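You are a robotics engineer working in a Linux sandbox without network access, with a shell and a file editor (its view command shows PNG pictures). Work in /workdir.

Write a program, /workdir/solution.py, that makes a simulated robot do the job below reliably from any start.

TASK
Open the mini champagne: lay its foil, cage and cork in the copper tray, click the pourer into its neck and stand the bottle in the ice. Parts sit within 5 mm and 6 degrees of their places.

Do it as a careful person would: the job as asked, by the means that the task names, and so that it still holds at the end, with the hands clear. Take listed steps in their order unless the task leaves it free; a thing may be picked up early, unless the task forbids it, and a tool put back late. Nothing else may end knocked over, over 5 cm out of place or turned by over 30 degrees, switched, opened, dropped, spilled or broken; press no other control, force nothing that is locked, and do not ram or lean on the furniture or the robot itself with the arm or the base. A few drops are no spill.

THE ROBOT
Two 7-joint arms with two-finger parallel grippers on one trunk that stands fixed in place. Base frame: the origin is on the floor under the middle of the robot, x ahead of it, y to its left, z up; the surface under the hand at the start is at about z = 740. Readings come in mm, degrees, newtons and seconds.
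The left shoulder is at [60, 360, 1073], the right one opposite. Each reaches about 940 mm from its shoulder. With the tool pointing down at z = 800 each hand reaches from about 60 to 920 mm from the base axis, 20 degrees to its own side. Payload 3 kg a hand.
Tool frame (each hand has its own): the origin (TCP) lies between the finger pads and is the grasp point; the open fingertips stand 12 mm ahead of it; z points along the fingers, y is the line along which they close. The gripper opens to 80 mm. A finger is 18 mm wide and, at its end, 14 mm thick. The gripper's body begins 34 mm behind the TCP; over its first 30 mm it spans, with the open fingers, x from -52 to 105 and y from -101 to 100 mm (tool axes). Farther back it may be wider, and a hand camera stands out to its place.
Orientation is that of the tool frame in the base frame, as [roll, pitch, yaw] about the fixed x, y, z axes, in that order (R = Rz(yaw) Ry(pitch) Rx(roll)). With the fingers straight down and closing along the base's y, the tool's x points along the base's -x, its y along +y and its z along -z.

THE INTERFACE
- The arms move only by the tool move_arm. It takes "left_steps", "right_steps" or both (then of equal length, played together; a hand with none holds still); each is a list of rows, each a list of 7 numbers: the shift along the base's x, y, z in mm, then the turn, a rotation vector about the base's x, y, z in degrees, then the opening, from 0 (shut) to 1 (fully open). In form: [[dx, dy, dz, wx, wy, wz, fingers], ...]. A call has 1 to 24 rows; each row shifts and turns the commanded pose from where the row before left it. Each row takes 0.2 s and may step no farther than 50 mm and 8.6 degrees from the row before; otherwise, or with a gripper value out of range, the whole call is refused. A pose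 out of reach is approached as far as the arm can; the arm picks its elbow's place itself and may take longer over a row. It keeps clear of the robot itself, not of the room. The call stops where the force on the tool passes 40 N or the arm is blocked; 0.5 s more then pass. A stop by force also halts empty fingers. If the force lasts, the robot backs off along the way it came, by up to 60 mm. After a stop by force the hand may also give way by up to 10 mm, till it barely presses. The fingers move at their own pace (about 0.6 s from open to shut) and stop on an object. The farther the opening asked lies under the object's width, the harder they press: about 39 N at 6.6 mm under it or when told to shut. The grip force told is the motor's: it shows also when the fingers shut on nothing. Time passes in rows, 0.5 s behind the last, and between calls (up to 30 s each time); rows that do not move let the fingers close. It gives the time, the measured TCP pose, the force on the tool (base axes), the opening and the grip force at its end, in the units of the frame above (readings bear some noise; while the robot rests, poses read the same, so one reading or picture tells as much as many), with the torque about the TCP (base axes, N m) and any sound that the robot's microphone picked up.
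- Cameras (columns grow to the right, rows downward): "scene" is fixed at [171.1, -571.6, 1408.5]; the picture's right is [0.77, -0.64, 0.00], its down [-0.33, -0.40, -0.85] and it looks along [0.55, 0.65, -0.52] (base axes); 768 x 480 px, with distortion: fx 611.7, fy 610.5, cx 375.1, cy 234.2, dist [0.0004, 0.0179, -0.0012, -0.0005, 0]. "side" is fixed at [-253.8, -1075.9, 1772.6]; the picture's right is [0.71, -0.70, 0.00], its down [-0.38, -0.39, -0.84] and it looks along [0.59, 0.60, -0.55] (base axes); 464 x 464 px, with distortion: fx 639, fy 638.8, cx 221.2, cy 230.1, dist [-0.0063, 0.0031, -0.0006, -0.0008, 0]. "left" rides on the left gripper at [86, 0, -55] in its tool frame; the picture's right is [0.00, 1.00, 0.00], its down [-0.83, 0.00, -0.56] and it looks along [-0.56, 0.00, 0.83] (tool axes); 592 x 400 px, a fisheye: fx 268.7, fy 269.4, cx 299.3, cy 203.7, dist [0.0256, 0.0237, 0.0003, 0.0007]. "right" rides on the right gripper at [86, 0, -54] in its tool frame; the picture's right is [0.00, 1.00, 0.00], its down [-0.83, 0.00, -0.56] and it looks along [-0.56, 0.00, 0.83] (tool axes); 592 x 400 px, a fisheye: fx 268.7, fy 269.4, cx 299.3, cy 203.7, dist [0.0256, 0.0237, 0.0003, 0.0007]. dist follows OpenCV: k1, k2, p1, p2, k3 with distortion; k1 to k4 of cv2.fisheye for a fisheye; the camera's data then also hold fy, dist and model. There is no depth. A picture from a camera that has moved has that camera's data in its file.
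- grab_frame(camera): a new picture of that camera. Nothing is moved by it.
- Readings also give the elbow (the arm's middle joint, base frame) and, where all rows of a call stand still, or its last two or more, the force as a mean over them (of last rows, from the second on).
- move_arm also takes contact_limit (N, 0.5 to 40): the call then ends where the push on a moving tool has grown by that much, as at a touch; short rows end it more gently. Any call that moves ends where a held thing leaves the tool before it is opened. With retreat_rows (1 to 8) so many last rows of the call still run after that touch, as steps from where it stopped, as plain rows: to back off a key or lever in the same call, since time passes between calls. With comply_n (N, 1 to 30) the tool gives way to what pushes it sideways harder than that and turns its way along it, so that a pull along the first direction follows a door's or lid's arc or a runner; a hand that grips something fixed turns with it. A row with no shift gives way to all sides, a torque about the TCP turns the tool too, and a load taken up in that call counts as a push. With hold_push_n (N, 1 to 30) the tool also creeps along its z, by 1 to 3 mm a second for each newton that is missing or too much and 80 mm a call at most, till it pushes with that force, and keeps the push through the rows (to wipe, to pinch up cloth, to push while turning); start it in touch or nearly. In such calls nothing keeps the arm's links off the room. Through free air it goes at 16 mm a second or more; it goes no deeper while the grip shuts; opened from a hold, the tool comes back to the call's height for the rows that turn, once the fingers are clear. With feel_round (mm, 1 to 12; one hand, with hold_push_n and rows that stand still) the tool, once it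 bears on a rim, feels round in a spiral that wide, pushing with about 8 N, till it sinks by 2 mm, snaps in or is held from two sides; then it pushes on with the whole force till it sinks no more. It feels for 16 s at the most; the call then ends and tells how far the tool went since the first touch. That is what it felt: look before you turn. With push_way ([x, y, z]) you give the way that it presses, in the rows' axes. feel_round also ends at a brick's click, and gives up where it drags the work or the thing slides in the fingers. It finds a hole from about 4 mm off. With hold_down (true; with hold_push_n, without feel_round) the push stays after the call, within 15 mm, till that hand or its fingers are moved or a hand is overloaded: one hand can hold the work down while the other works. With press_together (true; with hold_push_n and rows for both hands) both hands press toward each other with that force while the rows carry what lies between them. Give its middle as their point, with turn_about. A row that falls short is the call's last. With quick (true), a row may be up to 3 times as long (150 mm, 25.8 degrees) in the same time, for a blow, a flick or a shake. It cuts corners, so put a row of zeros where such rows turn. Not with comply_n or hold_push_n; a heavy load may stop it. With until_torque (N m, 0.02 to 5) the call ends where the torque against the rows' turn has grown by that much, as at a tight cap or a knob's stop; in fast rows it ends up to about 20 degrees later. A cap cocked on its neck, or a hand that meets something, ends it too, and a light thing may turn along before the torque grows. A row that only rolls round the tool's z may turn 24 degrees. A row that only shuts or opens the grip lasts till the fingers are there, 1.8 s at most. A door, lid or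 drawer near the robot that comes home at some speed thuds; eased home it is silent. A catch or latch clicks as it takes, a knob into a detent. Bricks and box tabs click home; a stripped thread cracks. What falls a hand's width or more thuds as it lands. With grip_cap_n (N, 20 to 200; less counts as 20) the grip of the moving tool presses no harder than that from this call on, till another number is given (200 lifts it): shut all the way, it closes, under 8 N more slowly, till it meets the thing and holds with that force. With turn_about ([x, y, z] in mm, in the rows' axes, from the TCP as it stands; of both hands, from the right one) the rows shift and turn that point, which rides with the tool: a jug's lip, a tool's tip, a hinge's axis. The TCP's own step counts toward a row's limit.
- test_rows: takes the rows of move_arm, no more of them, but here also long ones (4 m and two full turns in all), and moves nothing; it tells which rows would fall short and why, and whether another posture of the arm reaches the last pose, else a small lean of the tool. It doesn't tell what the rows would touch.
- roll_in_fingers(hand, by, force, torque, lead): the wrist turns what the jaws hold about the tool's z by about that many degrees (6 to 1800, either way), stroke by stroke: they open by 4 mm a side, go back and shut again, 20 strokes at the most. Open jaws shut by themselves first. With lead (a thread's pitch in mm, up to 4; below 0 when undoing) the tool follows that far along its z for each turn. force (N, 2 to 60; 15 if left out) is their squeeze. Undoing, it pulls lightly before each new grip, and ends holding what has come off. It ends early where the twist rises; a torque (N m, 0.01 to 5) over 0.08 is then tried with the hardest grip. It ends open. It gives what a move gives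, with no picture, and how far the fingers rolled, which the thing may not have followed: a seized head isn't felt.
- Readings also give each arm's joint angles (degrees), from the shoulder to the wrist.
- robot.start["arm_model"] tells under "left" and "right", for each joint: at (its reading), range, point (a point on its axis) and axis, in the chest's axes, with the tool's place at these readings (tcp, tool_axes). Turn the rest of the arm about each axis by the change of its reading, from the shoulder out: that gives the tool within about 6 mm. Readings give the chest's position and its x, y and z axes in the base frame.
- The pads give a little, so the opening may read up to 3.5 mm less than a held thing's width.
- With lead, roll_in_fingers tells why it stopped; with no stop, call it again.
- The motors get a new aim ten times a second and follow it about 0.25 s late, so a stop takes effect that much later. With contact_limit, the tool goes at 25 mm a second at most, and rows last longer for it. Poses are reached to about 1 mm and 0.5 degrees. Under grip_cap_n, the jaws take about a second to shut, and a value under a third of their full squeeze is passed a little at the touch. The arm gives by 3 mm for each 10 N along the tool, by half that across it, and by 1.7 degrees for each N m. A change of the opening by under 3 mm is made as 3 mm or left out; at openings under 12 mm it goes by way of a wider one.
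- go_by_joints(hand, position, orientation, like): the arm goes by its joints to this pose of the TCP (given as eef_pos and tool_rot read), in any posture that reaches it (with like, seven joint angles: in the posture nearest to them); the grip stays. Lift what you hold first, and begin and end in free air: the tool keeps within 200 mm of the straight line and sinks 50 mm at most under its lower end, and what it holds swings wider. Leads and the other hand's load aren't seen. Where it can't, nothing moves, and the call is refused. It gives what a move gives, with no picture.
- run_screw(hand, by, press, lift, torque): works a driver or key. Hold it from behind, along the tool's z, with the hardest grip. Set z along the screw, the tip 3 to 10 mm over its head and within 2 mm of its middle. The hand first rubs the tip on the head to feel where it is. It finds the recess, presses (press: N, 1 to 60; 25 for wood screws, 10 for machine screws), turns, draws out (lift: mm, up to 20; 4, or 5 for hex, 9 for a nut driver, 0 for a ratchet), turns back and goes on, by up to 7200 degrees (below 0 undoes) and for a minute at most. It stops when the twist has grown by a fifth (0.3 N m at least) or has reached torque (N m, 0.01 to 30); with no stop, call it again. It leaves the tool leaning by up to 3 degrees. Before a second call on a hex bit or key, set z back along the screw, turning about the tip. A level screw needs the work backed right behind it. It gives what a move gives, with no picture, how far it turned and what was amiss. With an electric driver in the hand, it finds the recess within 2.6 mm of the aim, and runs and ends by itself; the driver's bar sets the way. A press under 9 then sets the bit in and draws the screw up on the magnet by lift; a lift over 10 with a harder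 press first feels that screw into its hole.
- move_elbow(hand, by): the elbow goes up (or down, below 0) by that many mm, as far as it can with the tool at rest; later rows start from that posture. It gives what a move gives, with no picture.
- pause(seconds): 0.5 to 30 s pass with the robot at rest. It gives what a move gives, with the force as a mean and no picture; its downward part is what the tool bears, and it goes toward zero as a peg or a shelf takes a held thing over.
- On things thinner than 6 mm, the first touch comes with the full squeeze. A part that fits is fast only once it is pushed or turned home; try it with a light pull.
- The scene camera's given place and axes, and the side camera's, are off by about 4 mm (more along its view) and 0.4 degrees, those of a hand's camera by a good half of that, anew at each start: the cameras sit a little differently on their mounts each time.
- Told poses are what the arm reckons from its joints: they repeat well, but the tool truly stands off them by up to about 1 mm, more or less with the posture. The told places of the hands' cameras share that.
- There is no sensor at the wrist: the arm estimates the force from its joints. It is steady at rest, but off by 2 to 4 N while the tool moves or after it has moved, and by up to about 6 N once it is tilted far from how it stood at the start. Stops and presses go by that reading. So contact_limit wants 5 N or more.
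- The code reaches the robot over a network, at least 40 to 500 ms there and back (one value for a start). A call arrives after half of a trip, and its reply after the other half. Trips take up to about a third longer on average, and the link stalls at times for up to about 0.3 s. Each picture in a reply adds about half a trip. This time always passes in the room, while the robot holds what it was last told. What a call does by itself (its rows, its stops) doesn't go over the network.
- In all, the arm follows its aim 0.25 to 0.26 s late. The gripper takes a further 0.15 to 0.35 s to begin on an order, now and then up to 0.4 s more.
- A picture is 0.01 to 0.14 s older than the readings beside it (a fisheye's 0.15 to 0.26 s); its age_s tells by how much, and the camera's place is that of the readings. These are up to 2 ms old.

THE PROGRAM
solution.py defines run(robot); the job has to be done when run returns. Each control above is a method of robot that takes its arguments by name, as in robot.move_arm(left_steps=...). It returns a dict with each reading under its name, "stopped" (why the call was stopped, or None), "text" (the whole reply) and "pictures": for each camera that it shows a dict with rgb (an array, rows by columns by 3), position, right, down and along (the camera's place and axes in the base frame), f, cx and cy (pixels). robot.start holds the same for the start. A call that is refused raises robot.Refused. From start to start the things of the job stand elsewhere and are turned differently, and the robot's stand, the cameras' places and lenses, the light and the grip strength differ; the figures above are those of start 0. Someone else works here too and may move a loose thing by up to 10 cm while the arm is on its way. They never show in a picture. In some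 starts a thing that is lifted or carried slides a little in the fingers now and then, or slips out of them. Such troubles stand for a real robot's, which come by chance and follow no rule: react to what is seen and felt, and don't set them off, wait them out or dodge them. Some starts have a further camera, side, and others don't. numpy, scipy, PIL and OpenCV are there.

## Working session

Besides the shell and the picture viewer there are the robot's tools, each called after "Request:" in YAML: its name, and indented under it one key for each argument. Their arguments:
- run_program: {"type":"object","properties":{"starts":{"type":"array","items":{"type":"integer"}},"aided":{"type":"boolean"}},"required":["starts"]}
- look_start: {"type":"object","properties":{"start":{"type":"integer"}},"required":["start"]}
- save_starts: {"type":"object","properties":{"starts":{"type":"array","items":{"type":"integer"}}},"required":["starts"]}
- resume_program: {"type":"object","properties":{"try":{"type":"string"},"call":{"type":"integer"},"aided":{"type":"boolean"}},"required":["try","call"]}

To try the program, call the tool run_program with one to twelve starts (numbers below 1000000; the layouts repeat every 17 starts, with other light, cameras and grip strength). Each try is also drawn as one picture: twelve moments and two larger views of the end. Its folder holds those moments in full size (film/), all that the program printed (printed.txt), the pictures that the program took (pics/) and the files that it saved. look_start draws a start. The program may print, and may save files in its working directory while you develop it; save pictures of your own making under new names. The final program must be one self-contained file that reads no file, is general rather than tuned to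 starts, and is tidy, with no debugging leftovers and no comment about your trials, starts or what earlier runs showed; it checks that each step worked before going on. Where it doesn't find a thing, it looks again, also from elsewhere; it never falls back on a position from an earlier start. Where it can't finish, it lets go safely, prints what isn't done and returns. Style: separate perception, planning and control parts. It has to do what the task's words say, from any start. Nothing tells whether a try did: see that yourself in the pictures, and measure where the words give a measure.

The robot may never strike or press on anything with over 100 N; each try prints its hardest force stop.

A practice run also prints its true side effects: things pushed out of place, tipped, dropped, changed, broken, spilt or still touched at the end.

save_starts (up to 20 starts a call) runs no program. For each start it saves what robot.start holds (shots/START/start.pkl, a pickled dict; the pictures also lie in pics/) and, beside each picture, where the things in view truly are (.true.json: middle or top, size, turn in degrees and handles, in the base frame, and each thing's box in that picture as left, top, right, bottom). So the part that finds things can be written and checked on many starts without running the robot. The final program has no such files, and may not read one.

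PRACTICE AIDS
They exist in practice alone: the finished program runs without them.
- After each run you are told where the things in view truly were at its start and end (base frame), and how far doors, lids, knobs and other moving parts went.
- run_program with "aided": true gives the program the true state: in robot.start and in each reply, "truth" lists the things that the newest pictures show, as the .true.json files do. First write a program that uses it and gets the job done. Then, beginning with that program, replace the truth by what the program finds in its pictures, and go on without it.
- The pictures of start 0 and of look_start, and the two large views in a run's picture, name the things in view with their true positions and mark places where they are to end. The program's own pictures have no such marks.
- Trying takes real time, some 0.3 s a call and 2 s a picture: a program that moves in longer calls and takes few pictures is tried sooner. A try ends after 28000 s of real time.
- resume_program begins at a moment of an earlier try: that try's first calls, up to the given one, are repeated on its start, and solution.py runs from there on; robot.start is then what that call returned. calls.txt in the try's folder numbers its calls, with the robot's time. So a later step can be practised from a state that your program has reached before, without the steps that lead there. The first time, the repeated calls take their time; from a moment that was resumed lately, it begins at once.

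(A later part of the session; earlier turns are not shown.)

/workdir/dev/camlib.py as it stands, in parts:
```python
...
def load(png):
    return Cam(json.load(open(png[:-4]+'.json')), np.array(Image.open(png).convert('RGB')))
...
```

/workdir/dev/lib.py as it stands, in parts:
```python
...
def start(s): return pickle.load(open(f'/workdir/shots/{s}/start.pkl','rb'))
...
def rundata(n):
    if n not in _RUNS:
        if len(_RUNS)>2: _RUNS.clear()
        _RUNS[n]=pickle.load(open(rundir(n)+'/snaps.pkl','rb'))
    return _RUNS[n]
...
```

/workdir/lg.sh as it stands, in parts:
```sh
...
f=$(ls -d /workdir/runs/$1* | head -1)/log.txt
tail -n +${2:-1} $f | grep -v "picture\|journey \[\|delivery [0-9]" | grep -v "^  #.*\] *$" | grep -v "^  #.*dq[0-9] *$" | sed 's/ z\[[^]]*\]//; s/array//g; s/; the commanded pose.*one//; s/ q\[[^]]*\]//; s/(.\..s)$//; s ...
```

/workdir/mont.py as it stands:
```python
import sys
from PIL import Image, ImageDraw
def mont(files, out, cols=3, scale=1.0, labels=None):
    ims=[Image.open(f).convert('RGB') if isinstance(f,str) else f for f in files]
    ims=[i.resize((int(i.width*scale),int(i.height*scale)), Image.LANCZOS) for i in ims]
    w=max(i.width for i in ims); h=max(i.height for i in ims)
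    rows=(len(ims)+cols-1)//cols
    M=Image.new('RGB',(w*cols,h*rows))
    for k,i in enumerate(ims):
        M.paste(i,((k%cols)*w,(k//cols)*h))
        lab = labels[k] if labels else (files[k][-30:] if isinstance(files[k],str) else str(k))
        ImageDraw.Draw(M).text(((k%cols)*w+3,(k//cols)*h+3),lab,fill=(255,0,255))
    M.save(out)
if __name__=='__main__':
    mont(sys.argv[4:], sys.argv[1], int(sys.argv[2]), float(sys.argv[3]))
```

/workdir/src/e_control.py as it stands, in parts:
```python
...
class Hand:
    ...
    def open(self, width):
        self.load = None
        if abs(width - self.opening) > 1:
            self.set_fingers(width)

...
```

View /workdir/runs/087_start234/film.png

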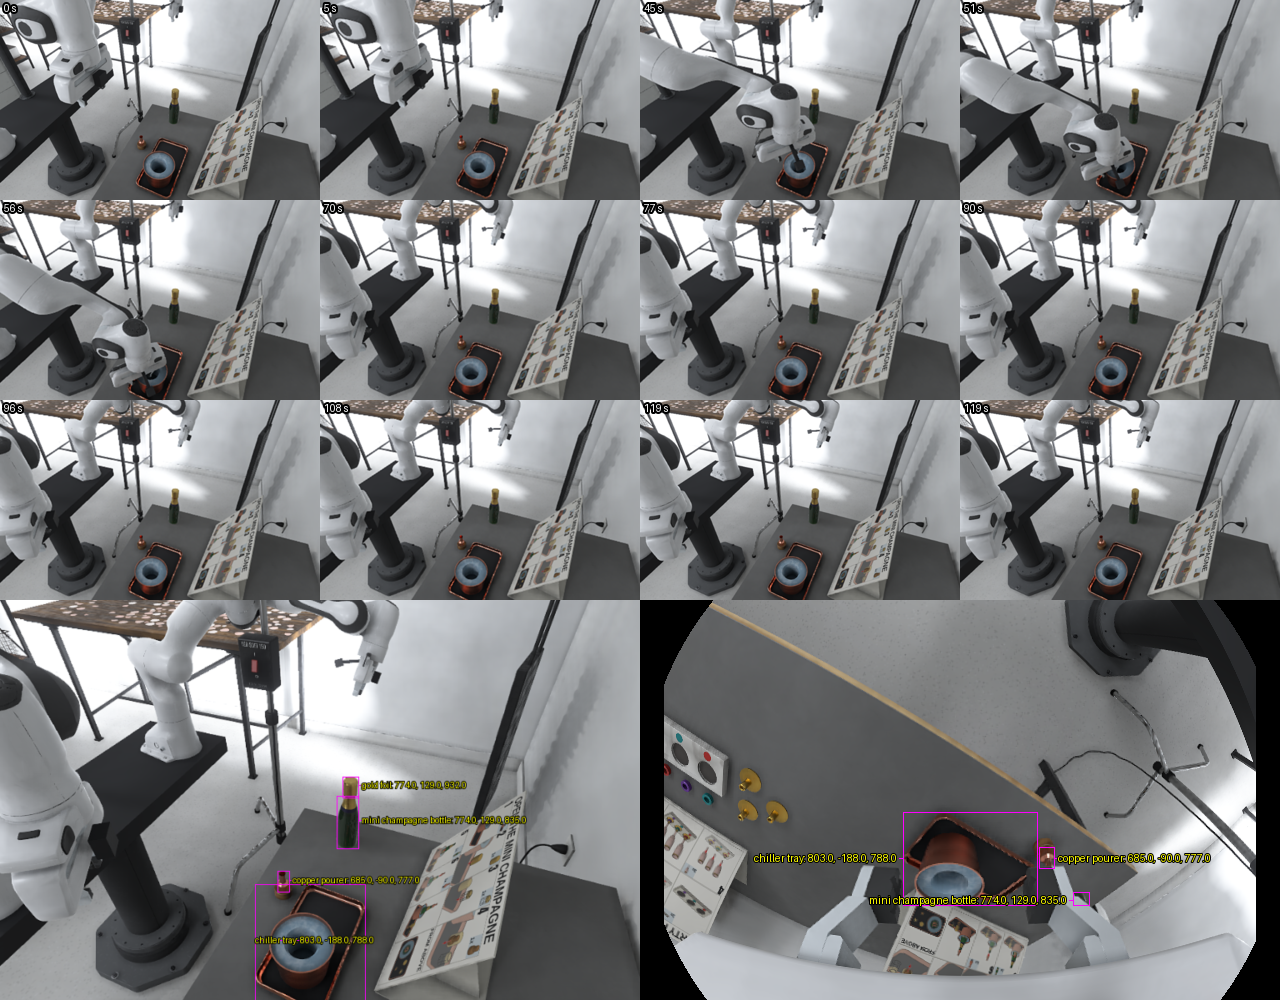

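```bash
cd /workdir && cut -c1-230 runs/087_start234/log.txt | sed 's/; the commanded pose.*one//' | head -90; echo; echo 217:; grep -n " l J\| l [0-9]" runs/085_start217/log.txt | cut -c1-150 | head -12
```

```text
  #2 picture 1 left
  #4 picture 2 right
  #6 picture 3 left
  #8 picture 4 right
    journey [6] (0.0s)
  #9 7s r 6  [ 539.6 -389.7 1080.1] h35 t0 l0 F[1.  1.2 0.1] w80.0/0 q[  1 -12  -4 131  -1  61 -38]  
  #11 picture 5 right
    find tray True [ 821.3 -152.5  740. ] y87.9 z[0. 0. 1.] ERR [  0.3  -0.5 -48. ] yaw -0.1 tilt 0.0/0 (0.2s)
    find leaflet True [974.1 -31.6 740. ] y-96.4 z[0. 0. 1.]  (0.5s)
    find stand True [685.3 -90.2 740. ] y0.0 z[0. 0. 1.] ERR [  0.3  -0.2 -37. ] yaw 90.0 tilt 0.0/0 (1.3s)
    find bottle True [773.6 129.9 739.7] y-165.0 z[-0.  0.  1.] ERR [-0.7  0.9 -0.3] yaw 1.0 tilt 0.2/0 (1.2s)
  #12 40s r 1  [ 539.6 -389.9 1080.2] h35 t0 l0 F[0.7 0.9 0.2] w51.9/0 q[  1 -12  -4 131  -1  61 -38]  
    journey [15] (0.0s)
  #13 43s r 16  [ 789.3 -241.4  929.6] h138 t-0 l-0 F[0.1 1.1 1. ] w51.9/0 q[   3   43    8   76   -6   61 -125]  
  #15 picture 6 right
    confirm tray True [ 823.5 -152.2  740. ] y87.9 z[0. 0. 1.] ERR [  2.5  -0.2 -48. ] yaw -0.1 tilt 0.0/0 (0.1s)
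    approach tray cost 0.0 pick [ 790.6 -241.3  820. ] h138 t0 l0 anchor None (0.4s)
  #16 46s r 5  [ 790.3 -242.2  859.7] h138 t-0 l-0 F[-2.1  0.9  0.8] w51.9/0 q[   3   49    8   77   -7   55 -125]  
  #17 47s r 1  [ 791.  -240.9  859.7] h138 t-0 l-0 F[-2.2  0.3  0.4] w51.9/0 q[   4   49    8   77   -7   55 -125]  
  #18 49s r 8 {'contact_limit': 7.0} [ 791.1 -240.8  820.6] h138 t-0 l-0 F[-0.9 -0.1  1.2] w51.9/0 q[   4   53    8   76   -8   52 -125]  
  #19 51s r 1 {'grip_cap_n': 200} [ 790.6 -241.   820.4] h139 t0 l-0 F[-1.6 -0.7  1.1] w30.0/32 q[   3   52    8   76   -8   52 -126]  
  #20 52s r 1 {'grip_cap_n': 200} [ 790.6 -241.   820.4] h139 t0 l-0 F[-1.3 -0.7  1.8] w30.0/30 q[   3   52    8   76   -8   52 -126]  
    !! tray MOVED by [-18. -36.   0.] now [ 803. -188.  788.] yaw 87.0 tilt 0
  #21 55s r 11  [ 771.2 -275.9  819.3] h138 t-0 l-0 F[-1.1  7.3  1. ] w30.0/31 q[   0   48    8   85   -8   47 -127]  
  #22 56s r 1  [ 771.2 -275.8  819.4] h138 t-0 l-0 F[-1.8  2.4  1. ] w51.9/0 q[   0   48    8   85   -8   47 -127]  
  #23 59s r 10  [ 770.3 -279.4  930.3] h137 t-0 l0 F[-0.4  0.8 -0.9] w51.9/0 q[  -1   38    9   85   -7   58 -127]  
  #25 picture 7 right
    confirm tray True [ 805.7 -187.3  740. ] y87.4 z[0. 0. 1.] ERR [  2.7   0.7 -48. ] yaw 0.4 tilt 0.0/0 (0.0s)
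    journey [15] (0.0s)
  #26 64s r 15  [ 538.8 -389.9 1079.4] h35 t0 l-0 F[ 0.5  2.4 -0.1] w51.9/0 q[ -3 -12  -1 131   0  61 -38]  
    journey [0, 'J', 'J', 4] (0.6s)
  #27 66s l J  [ 606.1  659.8 1009.9] h4 t-7 l-19 F[-4.1  2.6 -0.5] w80.0/0 q[-83  47  69  90 -27  83  -8] dq88 stopped (left hand): the arm was blocked
  #28 68s l 3  [ 602.2  653.8 1009.5] h4 t-7 l-19 F[-1.9  0.4 -0.6] w80.0/0 q[-86  51  74  92 -32  84  -5]  stopped in row 2 (left hand): the arm was blocked
    approach raised Setback(Setback('the left arm was stopped: stopped (left hand): the arm was blocked')) (0.9s)
    journey [0, 'J', 'J', 4] (0.7s)
  #29 70s l J  [613.9 593.1 977.3] h7 t-14 l-26 F[-2.9  1.4 -0.3] w80.0/0 q[-80  51  68  93 -23  83  -4] dq100 stopped (left hand): the arm was blocked (forearm on something outside)
  #30 71s l 3  [617.7 595.3 977. ] h7 t-14 l-26 F[-4.2  1.1 -1.4] w80.0/0 q[-79  51  68  92 -23  84  -4]  stopped in row 2 (left hand): the arm was blocked
    approach raised Setback(Setback('the left arm was stopped: stopped (left hand): the arm was blocked (forearm on something outside)')) (1.1s)
    journey [0, 'J', 'J', 4] (0.5s)
  #31 73s l J  [617.2 593.8 975.1] h8 t-14 l-26 F[-2.8  0.1 -0.6] w80.0/0 q[-79  51  68  92 -22  84  -3] dq38 stopped (left hand): the arm was blocked
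  #32 74s l 3  [619.6 594.5 974.8] h8 t-14 l-26 F[-3.3  0.8 -0.3] w80.0/0 q[-78  51  67  91 -22  84  -3]  stopped in row 2 (left hand): the arm was blocked
    approach raised Setback(Setback('the left arm was stopped: stopped (left hand): the arm was blocked')) (1.0s)
    journey [0, 'J', 'J', 'J', 4] (1.6s)
  #33 77s l J  [619.2 596.3 972.5] h8 t-14 l-26 F[-4.2  0.3 -1.5] w80.0/0 q[-78  51  67  91 -23  84  -3] dq63 stopped (left hand): the arm was blocked (forearm on something outside)
  #34 78s l 3  [622.2 597.9 972.6] h8 t-14 l-26 F[-4.6 -0.3 -1.9] w80.0/0 q[-77  52  66  90 -23  84  -3]  stopped in row 2 (left hand): the arm was blocked
    approach raised Setback(Setback('the left arm was stopped: stopped (left hand): the arm was blocked (forearm on something outside)')) (1.9s)
    journey [0, 'J', 'J', 4] (0.7s)
  #35 80s l J  [622.2 597.4 971.8] h8 t-15 l-26 F[-4.5  0.6 -0.8] w80.0/0 q[-77  52  66  90 -23  84  -3] dq69 stopped (left hand): the arm was blocked
  #36 81s l 3  [627.  599.3 971.9] h8 t-15 l-26 F[-4.6  1.5 -1.3] w80.0/0 q[-76  52  66  89 -23  85  -3]  stopped in row 2 (left hand): the arm was blocked
    approach raised Setback(Setback('the left arm was stopped: stopped (left hand): the arm was blocked')) (1.7s)
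    journey [0, 'J', 'J', 'J', 4] (1.0s)
  #37 84s l J  [625.5 601.7 969.6] h8 t-15 l-25 F[-3.4  0.  -2.2] w80.0/0 q[-76  52  65  88 -23  85  -3] dq81 stopped (left hand): the arm was blocked (forearm on something outside)
  #38 85s l 3  [626.7 603.3 970. ] h8 t-15 l-25 F[-3.7  0.  -1.4] w80.0/0 q[-76  52  65  88 -23  85  -3]  stopped in row 2 (left hand): the arm was blocked (forearm on something outside)
    approach raised Setback(Setback('the left arm was stopped: stopped (left hand): the arm was blocked (forearm on something outside)')) (1.8s)
    journey [2, 'J', 'J', 6] (2.9s)
  #39 90s l 2  [625.6 602.7 973.7] h8 t-15 l-26 F[-3.1  0.7 -0.7] w80.0/0 q[-78  56  70  88 -27  87   0]  stopped in row 2 (left hand): the arm was blocked
  #40 93s l 3  [651.2 605.  975. ] h9 t-15 l-26 F[-1.8  1.7 -0.2] w80.0/0 q[-72  58  67  80 -27  89  -1]  stopped in row 3 (left hand): the arm was blocked
    approach raised Setback(Setback('the left arm was stopped: stopped in row 2 (left hand): the arm was blocked')) (3.9s)
    journey [0, 'J', 'J', 'J', 4] (0.7s)
  #41 95s l J  [652.9 600.8 965.6] h8 t-15 l-24 F[-1.9  0.2 -0.1] w80.0/0 q[-71  58  66  81 -28  89   0] dq56 stopped (left hand): the arm was blocked (forearm on something outside)
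  #42 96s l 3  [654.6 603.6 966.8] h8 t-15 l-24 F[-2.9  1.1 -1.9] w80.0/0 q[-71  58  66  80 -28  89  -1]  stopped in row 2 (left hand): the arm was blocked (forearm on something outside)
    approach raised Setback(Setback('the left arm was stopped: stopped (left hand): the arm was blocked (forearm on something outside)')) (1.7s)
    journey [41] (9.2s)
  #43 108s l 24  [654.4 603.9 973.5] h9 t-15 l-24 F[-2.6  0.8 -0.3] w80.0/0 q[-72  61  71  79 -32  91   2]  stopped in row 2 (left hand): the arm was blocked (forearm on something outside); the commanded pose is now the measured o
  #44 110s l 3  [651.8 604.1 974. ] h9 t-15 l-24 F[-3.1 -0.3 -0.1] w80.0/0 q[-73  60  70  80 -31  90   2]  stopped in row 2 (left hand): the arm was blocked (upper arm on something outside); the commanded pose is now the measured 
    approach raised Setback(Setback('the left arm was stopped: stopped in row 2 (left hand): the arm was blocked (forearm on something outside)')) (10.4s)
    journey [0, 'J', 'J', 'J', 4] (1.2s)
  #45 114s l J  [658.6 595.7 957.6] h7 t-15 l-21 F[-2.2  1.6 -0.7] w80.0/0 q[-70  60  69  80 -34  90   1] dq46 stopped (left hand): the arm was blocked (forearm on something outside)
  #46 116s l 3  [650.  604.5 958.8] h7 t-15 l-21 F[-1.5  0.7 -1.7] w80.0/0 q[-72  59  69  82 -33  89   1]  stopped in row 2 (left hand): the arm was blocked
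    approach raised Setback(Setback('the left arm was stopped: stopped (left hand): the arm was blocked (forearm on something outside)')) (2.7s)
Traceback (most recent call last):
  File "solution.py", line 2483, in run
    persevere(step)
    ~~~~~~~~~^^^^^^
  File "solution.py", line 2032, in persevere
    return step()
  File "solution.py", line 2410, in hold_bottle
    self.handle(hand, BOTTLE, lambda _: work_goal(self.scene, self.right.arm.shoulder), plan, finish)
    ~~~~~~~~~~~^^^^^^^^^^^^^^^^^^^^^^^^^^^^^^^^^^^^^^^^^^^^^^^^^^^^^^^^^^^^^^^^^^^^^^^^^^^^^^^^^^^^^^
  File "solution.py", line 2342, in handle
    raise NoWay(f'the {thing.name} does not get to its place')
<run_path>.NoWay: the bottle does not get to its place

  #47 116s r 1  [ 539.1 -392.2 1079.3] h35 t0 l-0 F[-1.6  1.3  0.7] w51.9/0 q[ -3 -12  -1 131   0  61 -38]  
  #48 118s l 3  [648.9 604.7 959.6] h7 t-15 l-21 F[-3.2  1.5 -1.4] w80.0/0 q[-72  59  69  82 -33  89   1]  stopped in row 2 (left hand): the arm was blocked (upper arm on something outside); the commanded pose is now the measured 
SCORE foil 275.3/z932/t0 bottle 372.8/z835/t0 yaws 107 pourer z777

217:
50:  #40 86s l J  [ 287.4  -40.5 1030.3] h-52 t-11 l22 F[-0.6  2.4 -0.3] w79.9/0 q[-14 -19  77 128  -1  70  11] dq1 
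51:  #41 89s l J  [208.2 -95.2 995.3] h-63 t-16 l3 F[-1.7  1.6 -0.3] w79.9/0 q[ 73   3  -1 124   0  70  10] dq4 
52:  #42 92s l J  [431.   74.1 875.2] h62 t-64 l20 F[-2.6 -1.2 -2.4] w79.9/0 q[ 43  26 -26 128  68  85  47] dq2 
53:  #43 93s l J  [683.6 207.  911.4] h92 t-64 l-0 F[ 0.8 -1.  -1.5] w79.9/0 q[ 26  37 -31 105  86  83  42] dq3 
54:  #44 95s l J  [741.1 198.5 959.8] h114 t-90 l0 F[ 0.  -1.7 -2.3] w79.9/0 q[ 25  39 -30 108 121  89  40] dq4 
55:  #45 96s l 4  [740.  197.2 823.4] h114 t-90 l-0 F[ 0.2 -0.7 -1.9] w79.9/0 q[ 21  57 -26 100 126  94  33]  
59:  #48 98s l 1  [743.6 201.1 823.3] h114 t-90 l-0 F[-0.3 -1.  -0.8] w79.9/0 q[ 21  57 -26  99 126  93  33]  
60:  #49 102s l 16 {'contact_limit': 7.0} [774.1 131.8 823.8] h114 t-90 l-0 F[ 0.5  0.7 -1.2] w79.9/0 q[ 24  60 -23  90 130  86  36]  
61:  #50 104s l 1 {'grip_cap_n': 200} [773.8 131.8 823.9] h114 t-90 l-0 F[ 0.7  0.8 -0.8] w55.0/38 q[ 24  60 -23  90 130  86  36]  
62:  #51 104s l 1 {'grip_cap_n': 200} [773.9 131.8 823.9] h114 t-90 l-0 F[-0.2  0.9 -0.5] w55.0/38 q[ 24  60 -23  90 130  86  36]  
64:  #52 107s l 11  [774.  131.8 859.8] h114 t-90 l0 F[-0.8 -0.4 -6.7] w55.0/38 q[ 24  55 -23  94 129  85  37]  
66:  #53 109s l 4  [669.6  61.7 860.4] h110 t-90 l0 F[ 1.1 -0.3 -6.9] w55.0/38 q[ 33  45 -21 112 130  86  28]  
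```

```bash
cd /workdir && sed -n 25,34p runs/087_start234/calls.txt | cut -c1-420; cat dev/lib.py | head -70; ls dev | tr '\n' ' '
```

```text
25 59.9 s grab_frame
26 63.7 s move_arm
27 66.1 s go_by_joints
28 67.9 s move_arm
29 70.3 s go_by_joints
30 71.3 s move_arm
31 73.1 s go_by_joints
32 74.1 s move_arm
33 76.8 s go_by_joints
34 77.8 s move_arm
# loads src/*.py as one namespace and adds drawing helpers
import sys,pickle,json,glob,time,os; sys.path.insert(0,'/workdir')
for _f in sorted(glob.glob('/workdir/src/*.py')): exec(compile(open(_f).read(),_f,'exec'))
from PIL import Image
from mont import mont
np.set_printoptions(precision=2,suppress=True,linewidth=200)
def start(s): return pickle.load(open(f'/workdir/shots/{s}/start.pkl','rb'))
def tool_of(st,h): return Pose(st[h+'_eef_pos'],Rotation.from_euler('xyz',st[h+'_tool_rot'],degrees=True).as_matrix())
def truth_of(s):
    T={}
    for c in ('right','left','scene','side'):
        try:
            for t in json.load(open(f'/workdir/shots/{s}/pics/000_{c}.true.json'))['things']: T[t['name']]=t
        except FileNotFoundError: pass
    return T
def pic_of(png):
    d=json.load(open(png[:-4]+'.json')); d['rgb']=np.array(Image.open(png).convert('RGB')); return d
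def draw(v,sets,s=3,crop=True,pad=20,base=None):
    im=cv2.resize((np.clip(v.image if base is None else base,0,1)*255).astype(np.uint8),None,fx=s,fy=s,interpolation=cv2.INTER_CUBIC); U=[]
    for P,col in zip(sets,[(0,255,0),(255,0,255),(0,255,255),(255,0,0),(255,255,0),(0,0,255)]*5):
        px=v.project(P); px=px[v.shows(P,px)]; uv=(px+.5)*s-.5; U.append(uv)
        for u in uv: cv2.circle(im,(int(round(u[0])),int(round(u[1]))),1,col,-1)
    U=np.concatenate(U)
    if crop and len(U): lo=np.maximum(U.min(0)-pad,0).astype(int); hi=(U.max(0)+pad).astype(int); im=im[lo[1]:hi[1],lo[0]:hi[0]]
    return Image.fromarray(im)
def outl(app,pose,v): return pose.place(app.outline(pose,v.eye)[0])
SHAPES={t.name:t for t in (TRAY,LEAFLET,STAND,BOTTLE,FOIL,CAGE,CORK,POURER)}
class Snap:
    """one picture of a run with the program's state before it"""
    def __init__(s,d,st):
        s.d=d; s.st=st; s.side=d['side']; r=d['reading']; s.tool=tool_of(r,s.side); s.width=r[s.side+'_width']; s.truth=d['truth']; s.n=d['n']
        o='left' if s.side=='right' else 'right'
        s.other=Arm(st,o).solids(np.array(r[o+'_joint angles']),r[o+'_width'])
        s.view=View(d['picture'],Pose(*d['mount']),hand_solids(s.tool,s.width)).behind(s.other)
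        s.held=d['load'] and Pose(*d['load'][1]); s.load=d['load'] and SHAPES[d['load'][0]]
    def scene(s):
        sc=Scene(); sc.poses={SHAPES[k]:Pose(*v) for k,v in s.d['poses'].items()}; sc.bases={SHAPES[k]:SHAPES[v] for k,v in s.d['bases'].items()}; sc.bare=s.d['bare'].astype(float); return sc
def rundir(n): return glob.glob(f'/workdir/runs/{n:03d}_*' if isinstance(n,int) else '/workdir/runs/%03d_start%d'%n)[0]
_RUNS={}
def rundata(n):
    if n not in _RUNS:
        if len(_RUNS)>2: _RUNS.clear()
        _RUNS[n]=pickle.load(open(rundir(n)+'/snaps.pkl','rb'))
    return _RUNS[n]
def snap(n,i): d=rundata(n); return Snap(d['snaps'][i-1],d['start'])
def scatter(sets,xr,yr,title='',size=(620,420),lines=()):
    im=np.full((size[1],size[0],3),255,np.uint8)
    def px(x,y): return np.stack([(np.asarray(x)-xr[0])/(xr[1]-xr[0])*size[0],(yr[1]-np.asarray(y))/(yr[1]-yr[0])*size[1]],-1).astype(int)
    for ax,r in enumerate((xr,yr)):
        st=next(s for s in (.25,.5,1,2,5,10,20,50,100) if (r[1]-r[0])/s<17)
        for v in np.arange(np.ceil(r[0]/st)*st,r[1],st):
            a,b=(px(v,yr[0]),px(v,yr[1])) if ax==0 else (px(xr[0],v),px(xr[1],v))
            cv2.line(im,tuple(map(int,a)),tuple(map(int,b)),(215,215,215) if v else (120,120,120),1); cv2.putText(im,f'{v:g}',(int(a[0])+2,int(a[1])-3),0,.38,(0,0,0))
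    for (x,y),col in zip(sets,[(220,0,0),(0,0,220),(0,150,0),(200,120,0),(150,0,150),(0,160,160)]*9):
        for u in px(x,y): cv2.circle(im,tuple(map(int,u)),1,col,-1 if len(x)<1500 else 0) if len(x)<1500 else (0<=u[0]<size[0] and 0<=u[1]<size[1] and im.__setitem__((u[1],u[0]),col))
    for x,y in lines: cv2.polylines(im,[px(x,y).astype(np.int32)],False,(0,0,0),1)
    cv2.putText(im,title,(60,14),0,.5,(0,0,0)); return Image.fromarray(im)
def all_snaps(runs):
    for run in runs:
        for i in range(3,len(rundata(run)['snaps'])+1): yield run,i,snap(run,i)
b1.py b2.py b3.py cal.pkl camlib.py cmp.py col.py dbg.py drops.py e_.py ed.py f1.py f2.py fing.py fit0.py hand.py k1.py k2.py k3.py k4.py kin.py lay.py leaf.py leaf2.py lib.py m1.py m2.py mkres.py mount.py p1.py p2.py p3.py p4.py p5.py p6.py prof.py prof2.py prof3.py q1.py q10.py q11.py q12.py q13.py q14.py q15.py q1all.sh q2.py q20.py q21.py q22.py q23.py q24.py q25.py q26.py q27.py q28.py q29.py q29s.py q3.py q30.py q31.py q4.py q40.py q41.py q42.py q43.py q44.py q5.py q50.py q51.py q52.py q53.py q54.py q55.py q56.py q57.py q6.py q60.py q61.py q62.py q63.py q64.py q65.py q66.py q67.py q68.py q69.py q7.py q70.py q71.py q72.py q8.py q9.py reach.py room.py score.py sect.npy sect.pkl tail.py v.py v1.py v2.py v3.py v4.py v_.py w1.py w10.py w11.py w12.py w13.py w14.py w15.py w2.py w3.py w4.py w5.py w6.py w7.py w8.py w9.py wire.pkl wire.py wire0.py wire2.py wire3.py wire4.py wire5.py x1.py x2.py x3.py x4.py x5.py x6.py x7.py x70.py x71.py x72.py x8.py x9.py xlib.py y1.py y2.py y20.py y21.py y3.py y4.py y40.py y42.py y43.py y44.py y45.py y46.py y5.py y50.py y6.py y60.py y61.py yr.py 
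```

```bash
cd /workdir; cat > dev/z1.py <<'E'
from lib import *
st=rundata((87,234))['start']
print(st['left_joint angles'], st['left_eef_pos'], st['left_elbow'], st['chest position'])
import glob
rows=[]
for d in sorted(glob.glob('/workdir/shots/*/start.pkl'),key=lambda p:int(p.split('/')[-2])):
    s=pickle.load(open(d,'rb')); rows.append((int(d.split('/')[-2]),*s['left_joint angles']))
for n in (77,80,84,85,86,87):
    for d in sorted(glob.glob(f'/workdir/runs/{n:03d}_*')):
        k=int(d.split('start')[-1]); s=rundata((n,k))['start']; rows.append((k,*s['left_joint angles']))
R=np.array(rows); print(len(R)); print(np.percentile(R[:,1:],[0,5,25,50,75,95,100],axis=0))
print(R[R[:,2]>-3])
E
cd dev && OMP_NUM_THREADS=1 python z1.py
```

```text
[-97.6, 47.3, 80.4, 89.8, -46.9, 83.1, -14.2] [555.5, 785.6, 1080.1] [109.0, 610.0, 1276.9] [0.0, 0.2, 1072.9]
125
[[-97.6  -30.   -74.6   70.6  -46.9   64.4  -62.2 ]
 [  0.7  -24.36   2.72  99.86  -0.46  66.2    3.1 ]
 [  4.3  -18.2    4.8  110.3    0.4   69.2    8.5 ]
 [  6.7  -12.2    5.9  120.6    1.2   72.8   12.7 ]
 [ 10.2   -5.3    7.4  126.2    2.4   76.3   17.3 ]
 [ 17.24   4.96   9.4  134.14   3.28  80.18  22.2 ]
 [ 22.4   47.3   80.4  139.3   36.    96.4   27.6 ]]
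[[ 12.    8.3   1.6   6.3 110.1  -0.2  68.4  14.7]
 [ 13.    9.2   5.1   5.4 102.5  -0.6  72.5  14.7]
 [ 17.    5.1  -2.5   6.9 109.6   0.3  72.8  11.9]
 [ 22.    4.1  -2.6   3.9 104.4   0.2  78.2   7.9]
 [ 29.   12.2   3.6   5.1 108.6  -0.3  67.8  17.3]
 [ 35.    4.   37.3 -74.6  70.6  36.   96.4 -62.2]
 [ 39.    3.2   3.1   4.   99.7  -0.2  77.2   7.2]
 [ 56.    9.7   5.9   4.9 103.5  -0.5  70.7  14.8]
 [ 65.   15.4  -0.8   4.9 108.3   0.1  72.5  20.3]
 [ 66.    7.    2.5   4.7 108.6  -0.2  69.   11.7]
 [ 69.   10.   10.1   3.9  94.2  -0.8  75.8  14.1]
 [ 70.    3.5  -1.7   6.7 105.3   0.2  76.4  10.2]
 [ 74.   -3.9  -1.5  18.7 115.    0.5  66.5  14.5]
 [ 76.    3.6   0.5   4.6 103.4   0.   76.1   8.2]
 [197.    3.7  -0.3  -0.2 110.4   0.   70.    3.5]
 [200.   13.9  -1.8   5.1 109.4   0.2  72.3  18.9]
 [206.    8.   -1.7   4.9 105.6   0.2  76.1  12.9]
 [208.    6.5   4.4   3.5  96.3  -0.3  79.3  10.1]
 [209.    3.8  -1.8   6.7 100.5   0.2  81.3  10.5]
 [213.    3.    0.2   4.5 111.8  -0.1  68.    7.4]
 [216.   12.8  10.9   4.8  91.2  -0.9  78.   17.7]
 [218.   10.4   9.6   4.2  94.5  -0.7  76.   14.7]
 [222.    8.8  -2.8   7.4 109.3   0.4  73.4  16.2]
 [234.  -97.6  47.3  80.4  89.8 -46.9  83.1 -14.2]]
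```

Request:
look_start:
  start: 234

```text
time: 0.0
left_eef_pos: [555.5, 785.6, 1080.1]
left_tool_rot: [-180.0, 0.0, -180.0]
left_force: [0.0, 0.0, 0.0]
left_moment: [0.0, 0.0, 0.0]
left_width: 80.0
left_grip_force: 0.0
left_joint angles: [-97.6, 47.3, 80.4, 89.8, -46.9, 83.1, -14.2]
left_elbow: [109.0, 610.0, 1276.9]
right_eef_pos: [618.2, -244.4, 1158.3]
right_tool_rot: [180.0, 0.0, -180.0]
right_force: [0.0, 0.0, 0.0]
right_moment: [0.0, 0.0, 0.0]
right_width: 80.0
right_grip_force: 0.1
right_joint angles: [6.4, 1.4, 5.4, 104.0, -0.1, 74.7, 11.8]
right_elbow: [148.0, -342.1, 1386.9]
chest position: [0.0, 0.2, 1072.9]
chest axes: [[1.0, 0.0, 0.0], [0.0, 1.0, 0.0], [0.0, 0.0, 1.0]]
pictures: runs/088_start234/pics/000_scene.png, runs/088_start234/pics/000_right.png, runs/088_start234/pics/000_left.png, runs/088_start234/pics/000_side.png
```

Request:
save_starts:
  starts: [1713,1730,1747,1764,1781,1798,1815,1832,1849,1866,1707,1724,1741,1758,1775,1792,1809,1826,1843,1860]

```text
shots/1713: start.pkl, pics/000_scene.true.json, pics/000_right.true.json, pics/000_left.true.json, pics/000_side.true.json
shots/1730: start.pkl, pics/000_scene.true.json, pics/000_right.true.json, pics/000_left.true.json, pics/000_side.true.json
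shots/1747: start.pkl, pics/000_scene.true.json, pics/000_right.true.json, pics/000_left.true.json, pics/000_side.true.json
shots/1764: start.pkl, pics/000_scene.true.json, pics/000_right.true.json, pics/000_left.true.json, pics/000_side.true.json
shots/1781: start.pkl, pics/000_scene.true.json, pics/000_right.true.json, pics/000_left.true.json, pics/000_side.true.json
shots/1798: start.pkl, pics/000_scene.true.json, pics/000_right.true.json, pics/000_left.true.json, pics/000_side.true.json
shots/1815: start.pkl, pics/000_scene.true.json, pics/000_right.true.json, pics/000_left.true.json, pics/000_side.true.json
shots/1832: start.pkl, pics/000_scene.true.json, pics/000_right.true.json, pics/000_left.true.json, pics/000_side.true.json
shots/1849: start.pkl, pics/000_scene.true.json, pics/000_right.true.json, pics/000_left.true.json, pics/000_side.true.json
shots/1866: start.pkl, pics/000_scene.true.json, pics/000_right.true.json, pics/000_left.true.json, pics/000_side.true.json
shots/1707: start.pkl, pics/000_scene.true.json, pics/000_right.true.json, pics/000_left.true.json, pics/000_side.true.json
shots/1724: start.pkl, pics/000_scene.true.json, pics/000_right.true.json, pics/000_left.true.json, pics/000_side.true.json
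shots/1741: start.pkl, pics/000_scene.true.json, pics/000_right.true.json, pics/000_left.true.json, pics/000_side.true.json
shots/1758: start.pkl, pics/000_scene.true.json, pics/000_right.true.json, pics/000_left.true.json, pics/000_side.true.json
shots/1775: start.pkl, pics/000_scene.true.json, pics/000_right.true.json, pics/000_left.true.json, pics/000_side.true.json
shots/1792: start.pkl, pics/000_scene.true.json, pics/000_right.true.json, pics/000_left.true.json, pics/000_side.true.json
shots/1809: start.pkl, pics/000_scene.true.json, pics/000_right.true.json, pics/000_left.true.json, pics/000_side.true.json
shots/1826: start.pkl, pics/000_scene.true.json, pics/000_right.true.json, pics/000_left.true.json, pics/000_side.true.json
shots/1843: start.pkl, pics/000_scene.true.json, pics/000_right.true.json, pics/000_left.true.json, pics/000_side.true.json
shots/1860: start.pkl, pics/000_scene.true.json, pics/000_right.true.json, pics/000_left.true.json, pics/000_side.true.json
```

```bash
cd /workdir && cat > dev/z2.py <<'E'
from lib import *
import sys
lo=int(sys.argv[1])
for d in sorted(glob.glob('/workdir/shots/*/start.pkl'),key=lambda p:int(p.split('/')[-2])):
    n=int(d.split('/')[-2])
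    if n<lo: continue
    s=pickle.load(open(d,'rb'))
    l,r=np.array(s['left_joint angles']),np.array(s['right_joint angles'])
    odd=abs(l[2]-5)>12 or abs(r[2]-5)>12 or abs(l[0]-8)>20 or abs(r[0]-8)>20
    if odd or len(sys.argv)>2: print(n,n%17,'L',l.round().astype(int),np.round(s['left_eef_pos']).astype(int),np.round(s['left_elbow']).astype(int),'R',r.round().astype(int),np.round(s['right_eef_pos']).astype(int))
E
cd dev && OMP_NUM_THREADS=1 python z2.py 1000 all; echo; python z2.py 0; cd ..; python - <<'E'
from PIL import Image
ims=[Image.open(f'runs/088_start234/pics/000_{c}.png').convert('RGB') for c in ('scene','side','left','right')]
W=Image.new('RGB',(1360,900),'white'); W.paste(ims[0],(0,0)); W.paste(ims[1],(780,0)); W.paste(ims[2],(0,490)); W.paste(ims[3],(620,490)); W.save('view/s234.png')
E
```

```text
1707 7 L [ 16 -22   8 126   3  76  23] [ 455  168 1179] [  15  362 1396] R [  7 -25   7 125   3  80  13] [ 468 -242 1201]
1713 13 L [ 17  -2   5 103   0  80  22] [ 568  152 1196] [ 123  333 1392] R [  9  -7   5 118   1  69  14] [ 563 -233 1129]
1724 7 L [ 16 -13   8 117   2  77  23] [ 505  160 1184] [  63  348 1399] R [  5 -11   5 115   1  76   9] [ 556 -273 1179]
1730 13 L [  8   4   2 103   0  73  10] [ 635  258 1145] [ 163  342 1383] R [  7 -26   6 138   3  68  12] [ 461 -260 1118]
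1741 7 L [-15  -8  32 122   5  65  14] [ 549  203 1103] [  93  324 1396] R [  3 -29   4 138   2  71   6] [ 454 -305 1135]
1747 13 L [  8  -8   6 123   1  65  14] [ 553  235 1104] [  95  346 1397] R [  3 -17   4 120   1  78   7] [ 522 -296 1191]
1758 7 L [ 19 -19   8 132   3  68  25] [ 459  155 1121] [  31  359 1398] R [  0  -9   4 125   1  65   4] [ 559 -322 1102]
1764 13 L [  7 -14   8 117   2  77  14] [ 526  227 1186] [  61  349 1399] R [  1 -14   5 126   1  69   6] [ 536 -306 1129]
1775 7 L [ 21 -15   9 116   2  79  29] [ 471  115 1196] [  52  349 1399] R [ 10 -24   7 136   3  68  15] [ 460 -230 1119]
1781 13 L [ 12 -19   8 133   3  66  18] [ 478  202 1114] [  31  354 1398] R [  8  -5   6 105   0  80  13] [ 579 -237 1205]
1792 7 L [  3  -9  22 114   4  74  25] [ 521  122 1163] [  86  327 1397] R [  1  -6   2 120   0  66   3] [ 580 -334 1108]
1798 13 L [ 15 -13   7 117   2  76  22] [ 510  168 1177] [  65  348 1399] R [ 10 -19   9 132   3  68  17] [ 484 -210 1121]
1809 7 L [  5 -10  14 116   3  74  18] [ 537  188 1167] [  81  338 1398] R [ -1  -6   0 114   0  72   0] [ 586 -363 1148]
1815 13 L [  7  -9   6 123   1  66  13] [ 553  240 1109] [  93  347 1398] R [ 11 -16   8 115   2  80  18] [ 506 -195 1208]
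1826 7 L [ 22 -15   8 122   2  72  29] [ 471  116 1155] [  54  351 1399] R [  1  -7   0 112   0  75   1] [ 585 -350 1170]
1832 13 L [ 10  10   5 101  -1  69  16] [ 650  200 1101] [ 192  328 1370] R [ 13 -10   6 115   1  75  18] [ 539 -196 1170]
1843 7 L [ 19 -11   8 112   2  79  27] [ 503  125 1199] [  75  343 1399] R [  8 -27   6 133   3  74  13] [ 455 -247 1159]
1849 13 L [  6 -11   6 113   1  77  12] [ 552  251 1188] [  81  349 1399] R [  5   0  -1 111   0  70   4] [ 615 -316 1127]
1860 7 L [ 17 -20   8 120   3  80  25] [ 460  154 1203] [  25  358 1398] R [  7 -29   5 141   3  68  10] [ 444 -275 1113]
1866 13 L [ 36   3 -30  99   1  78   5] [ 633  297 1182] [ 155  343 1385] R [  5  -4   3 110   0  74   7] [ 596 -289 1162]

35 1 L [  4  37 -75  71  36  96 -62] [ 532  811 1214] [ 274  425 1311] R [ 13 -14   8 129   2  64  20] [ 503 -188 1102]
74 6 L [ -4  -2  19 115   0  66  14] [ 589  219 1106] [ 131  338 1391] R [  8   0   5 113   0  67  13] [ 601 -232 1111]
1741 7 L [-15  -8  32 122   5  65  14] [ 549  203 1103] [  93  324 1396] R [  3 -29   4 138   2  71   6] [ 454 -305 1135]
1792 7 L [  3  -9  22 114   4  74  25] [ 521  122 1163] [  86  327 1397] R [  1  -6   2 120   0  66   3] [ 580 -334 1108]
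1866 13 L [ 36   3 -30  99   1  78   5] [ 633  297 1182] [ 155  343 1385] R [  5  -4   3 110   0  74   7] [ 596 -289 1162]
```

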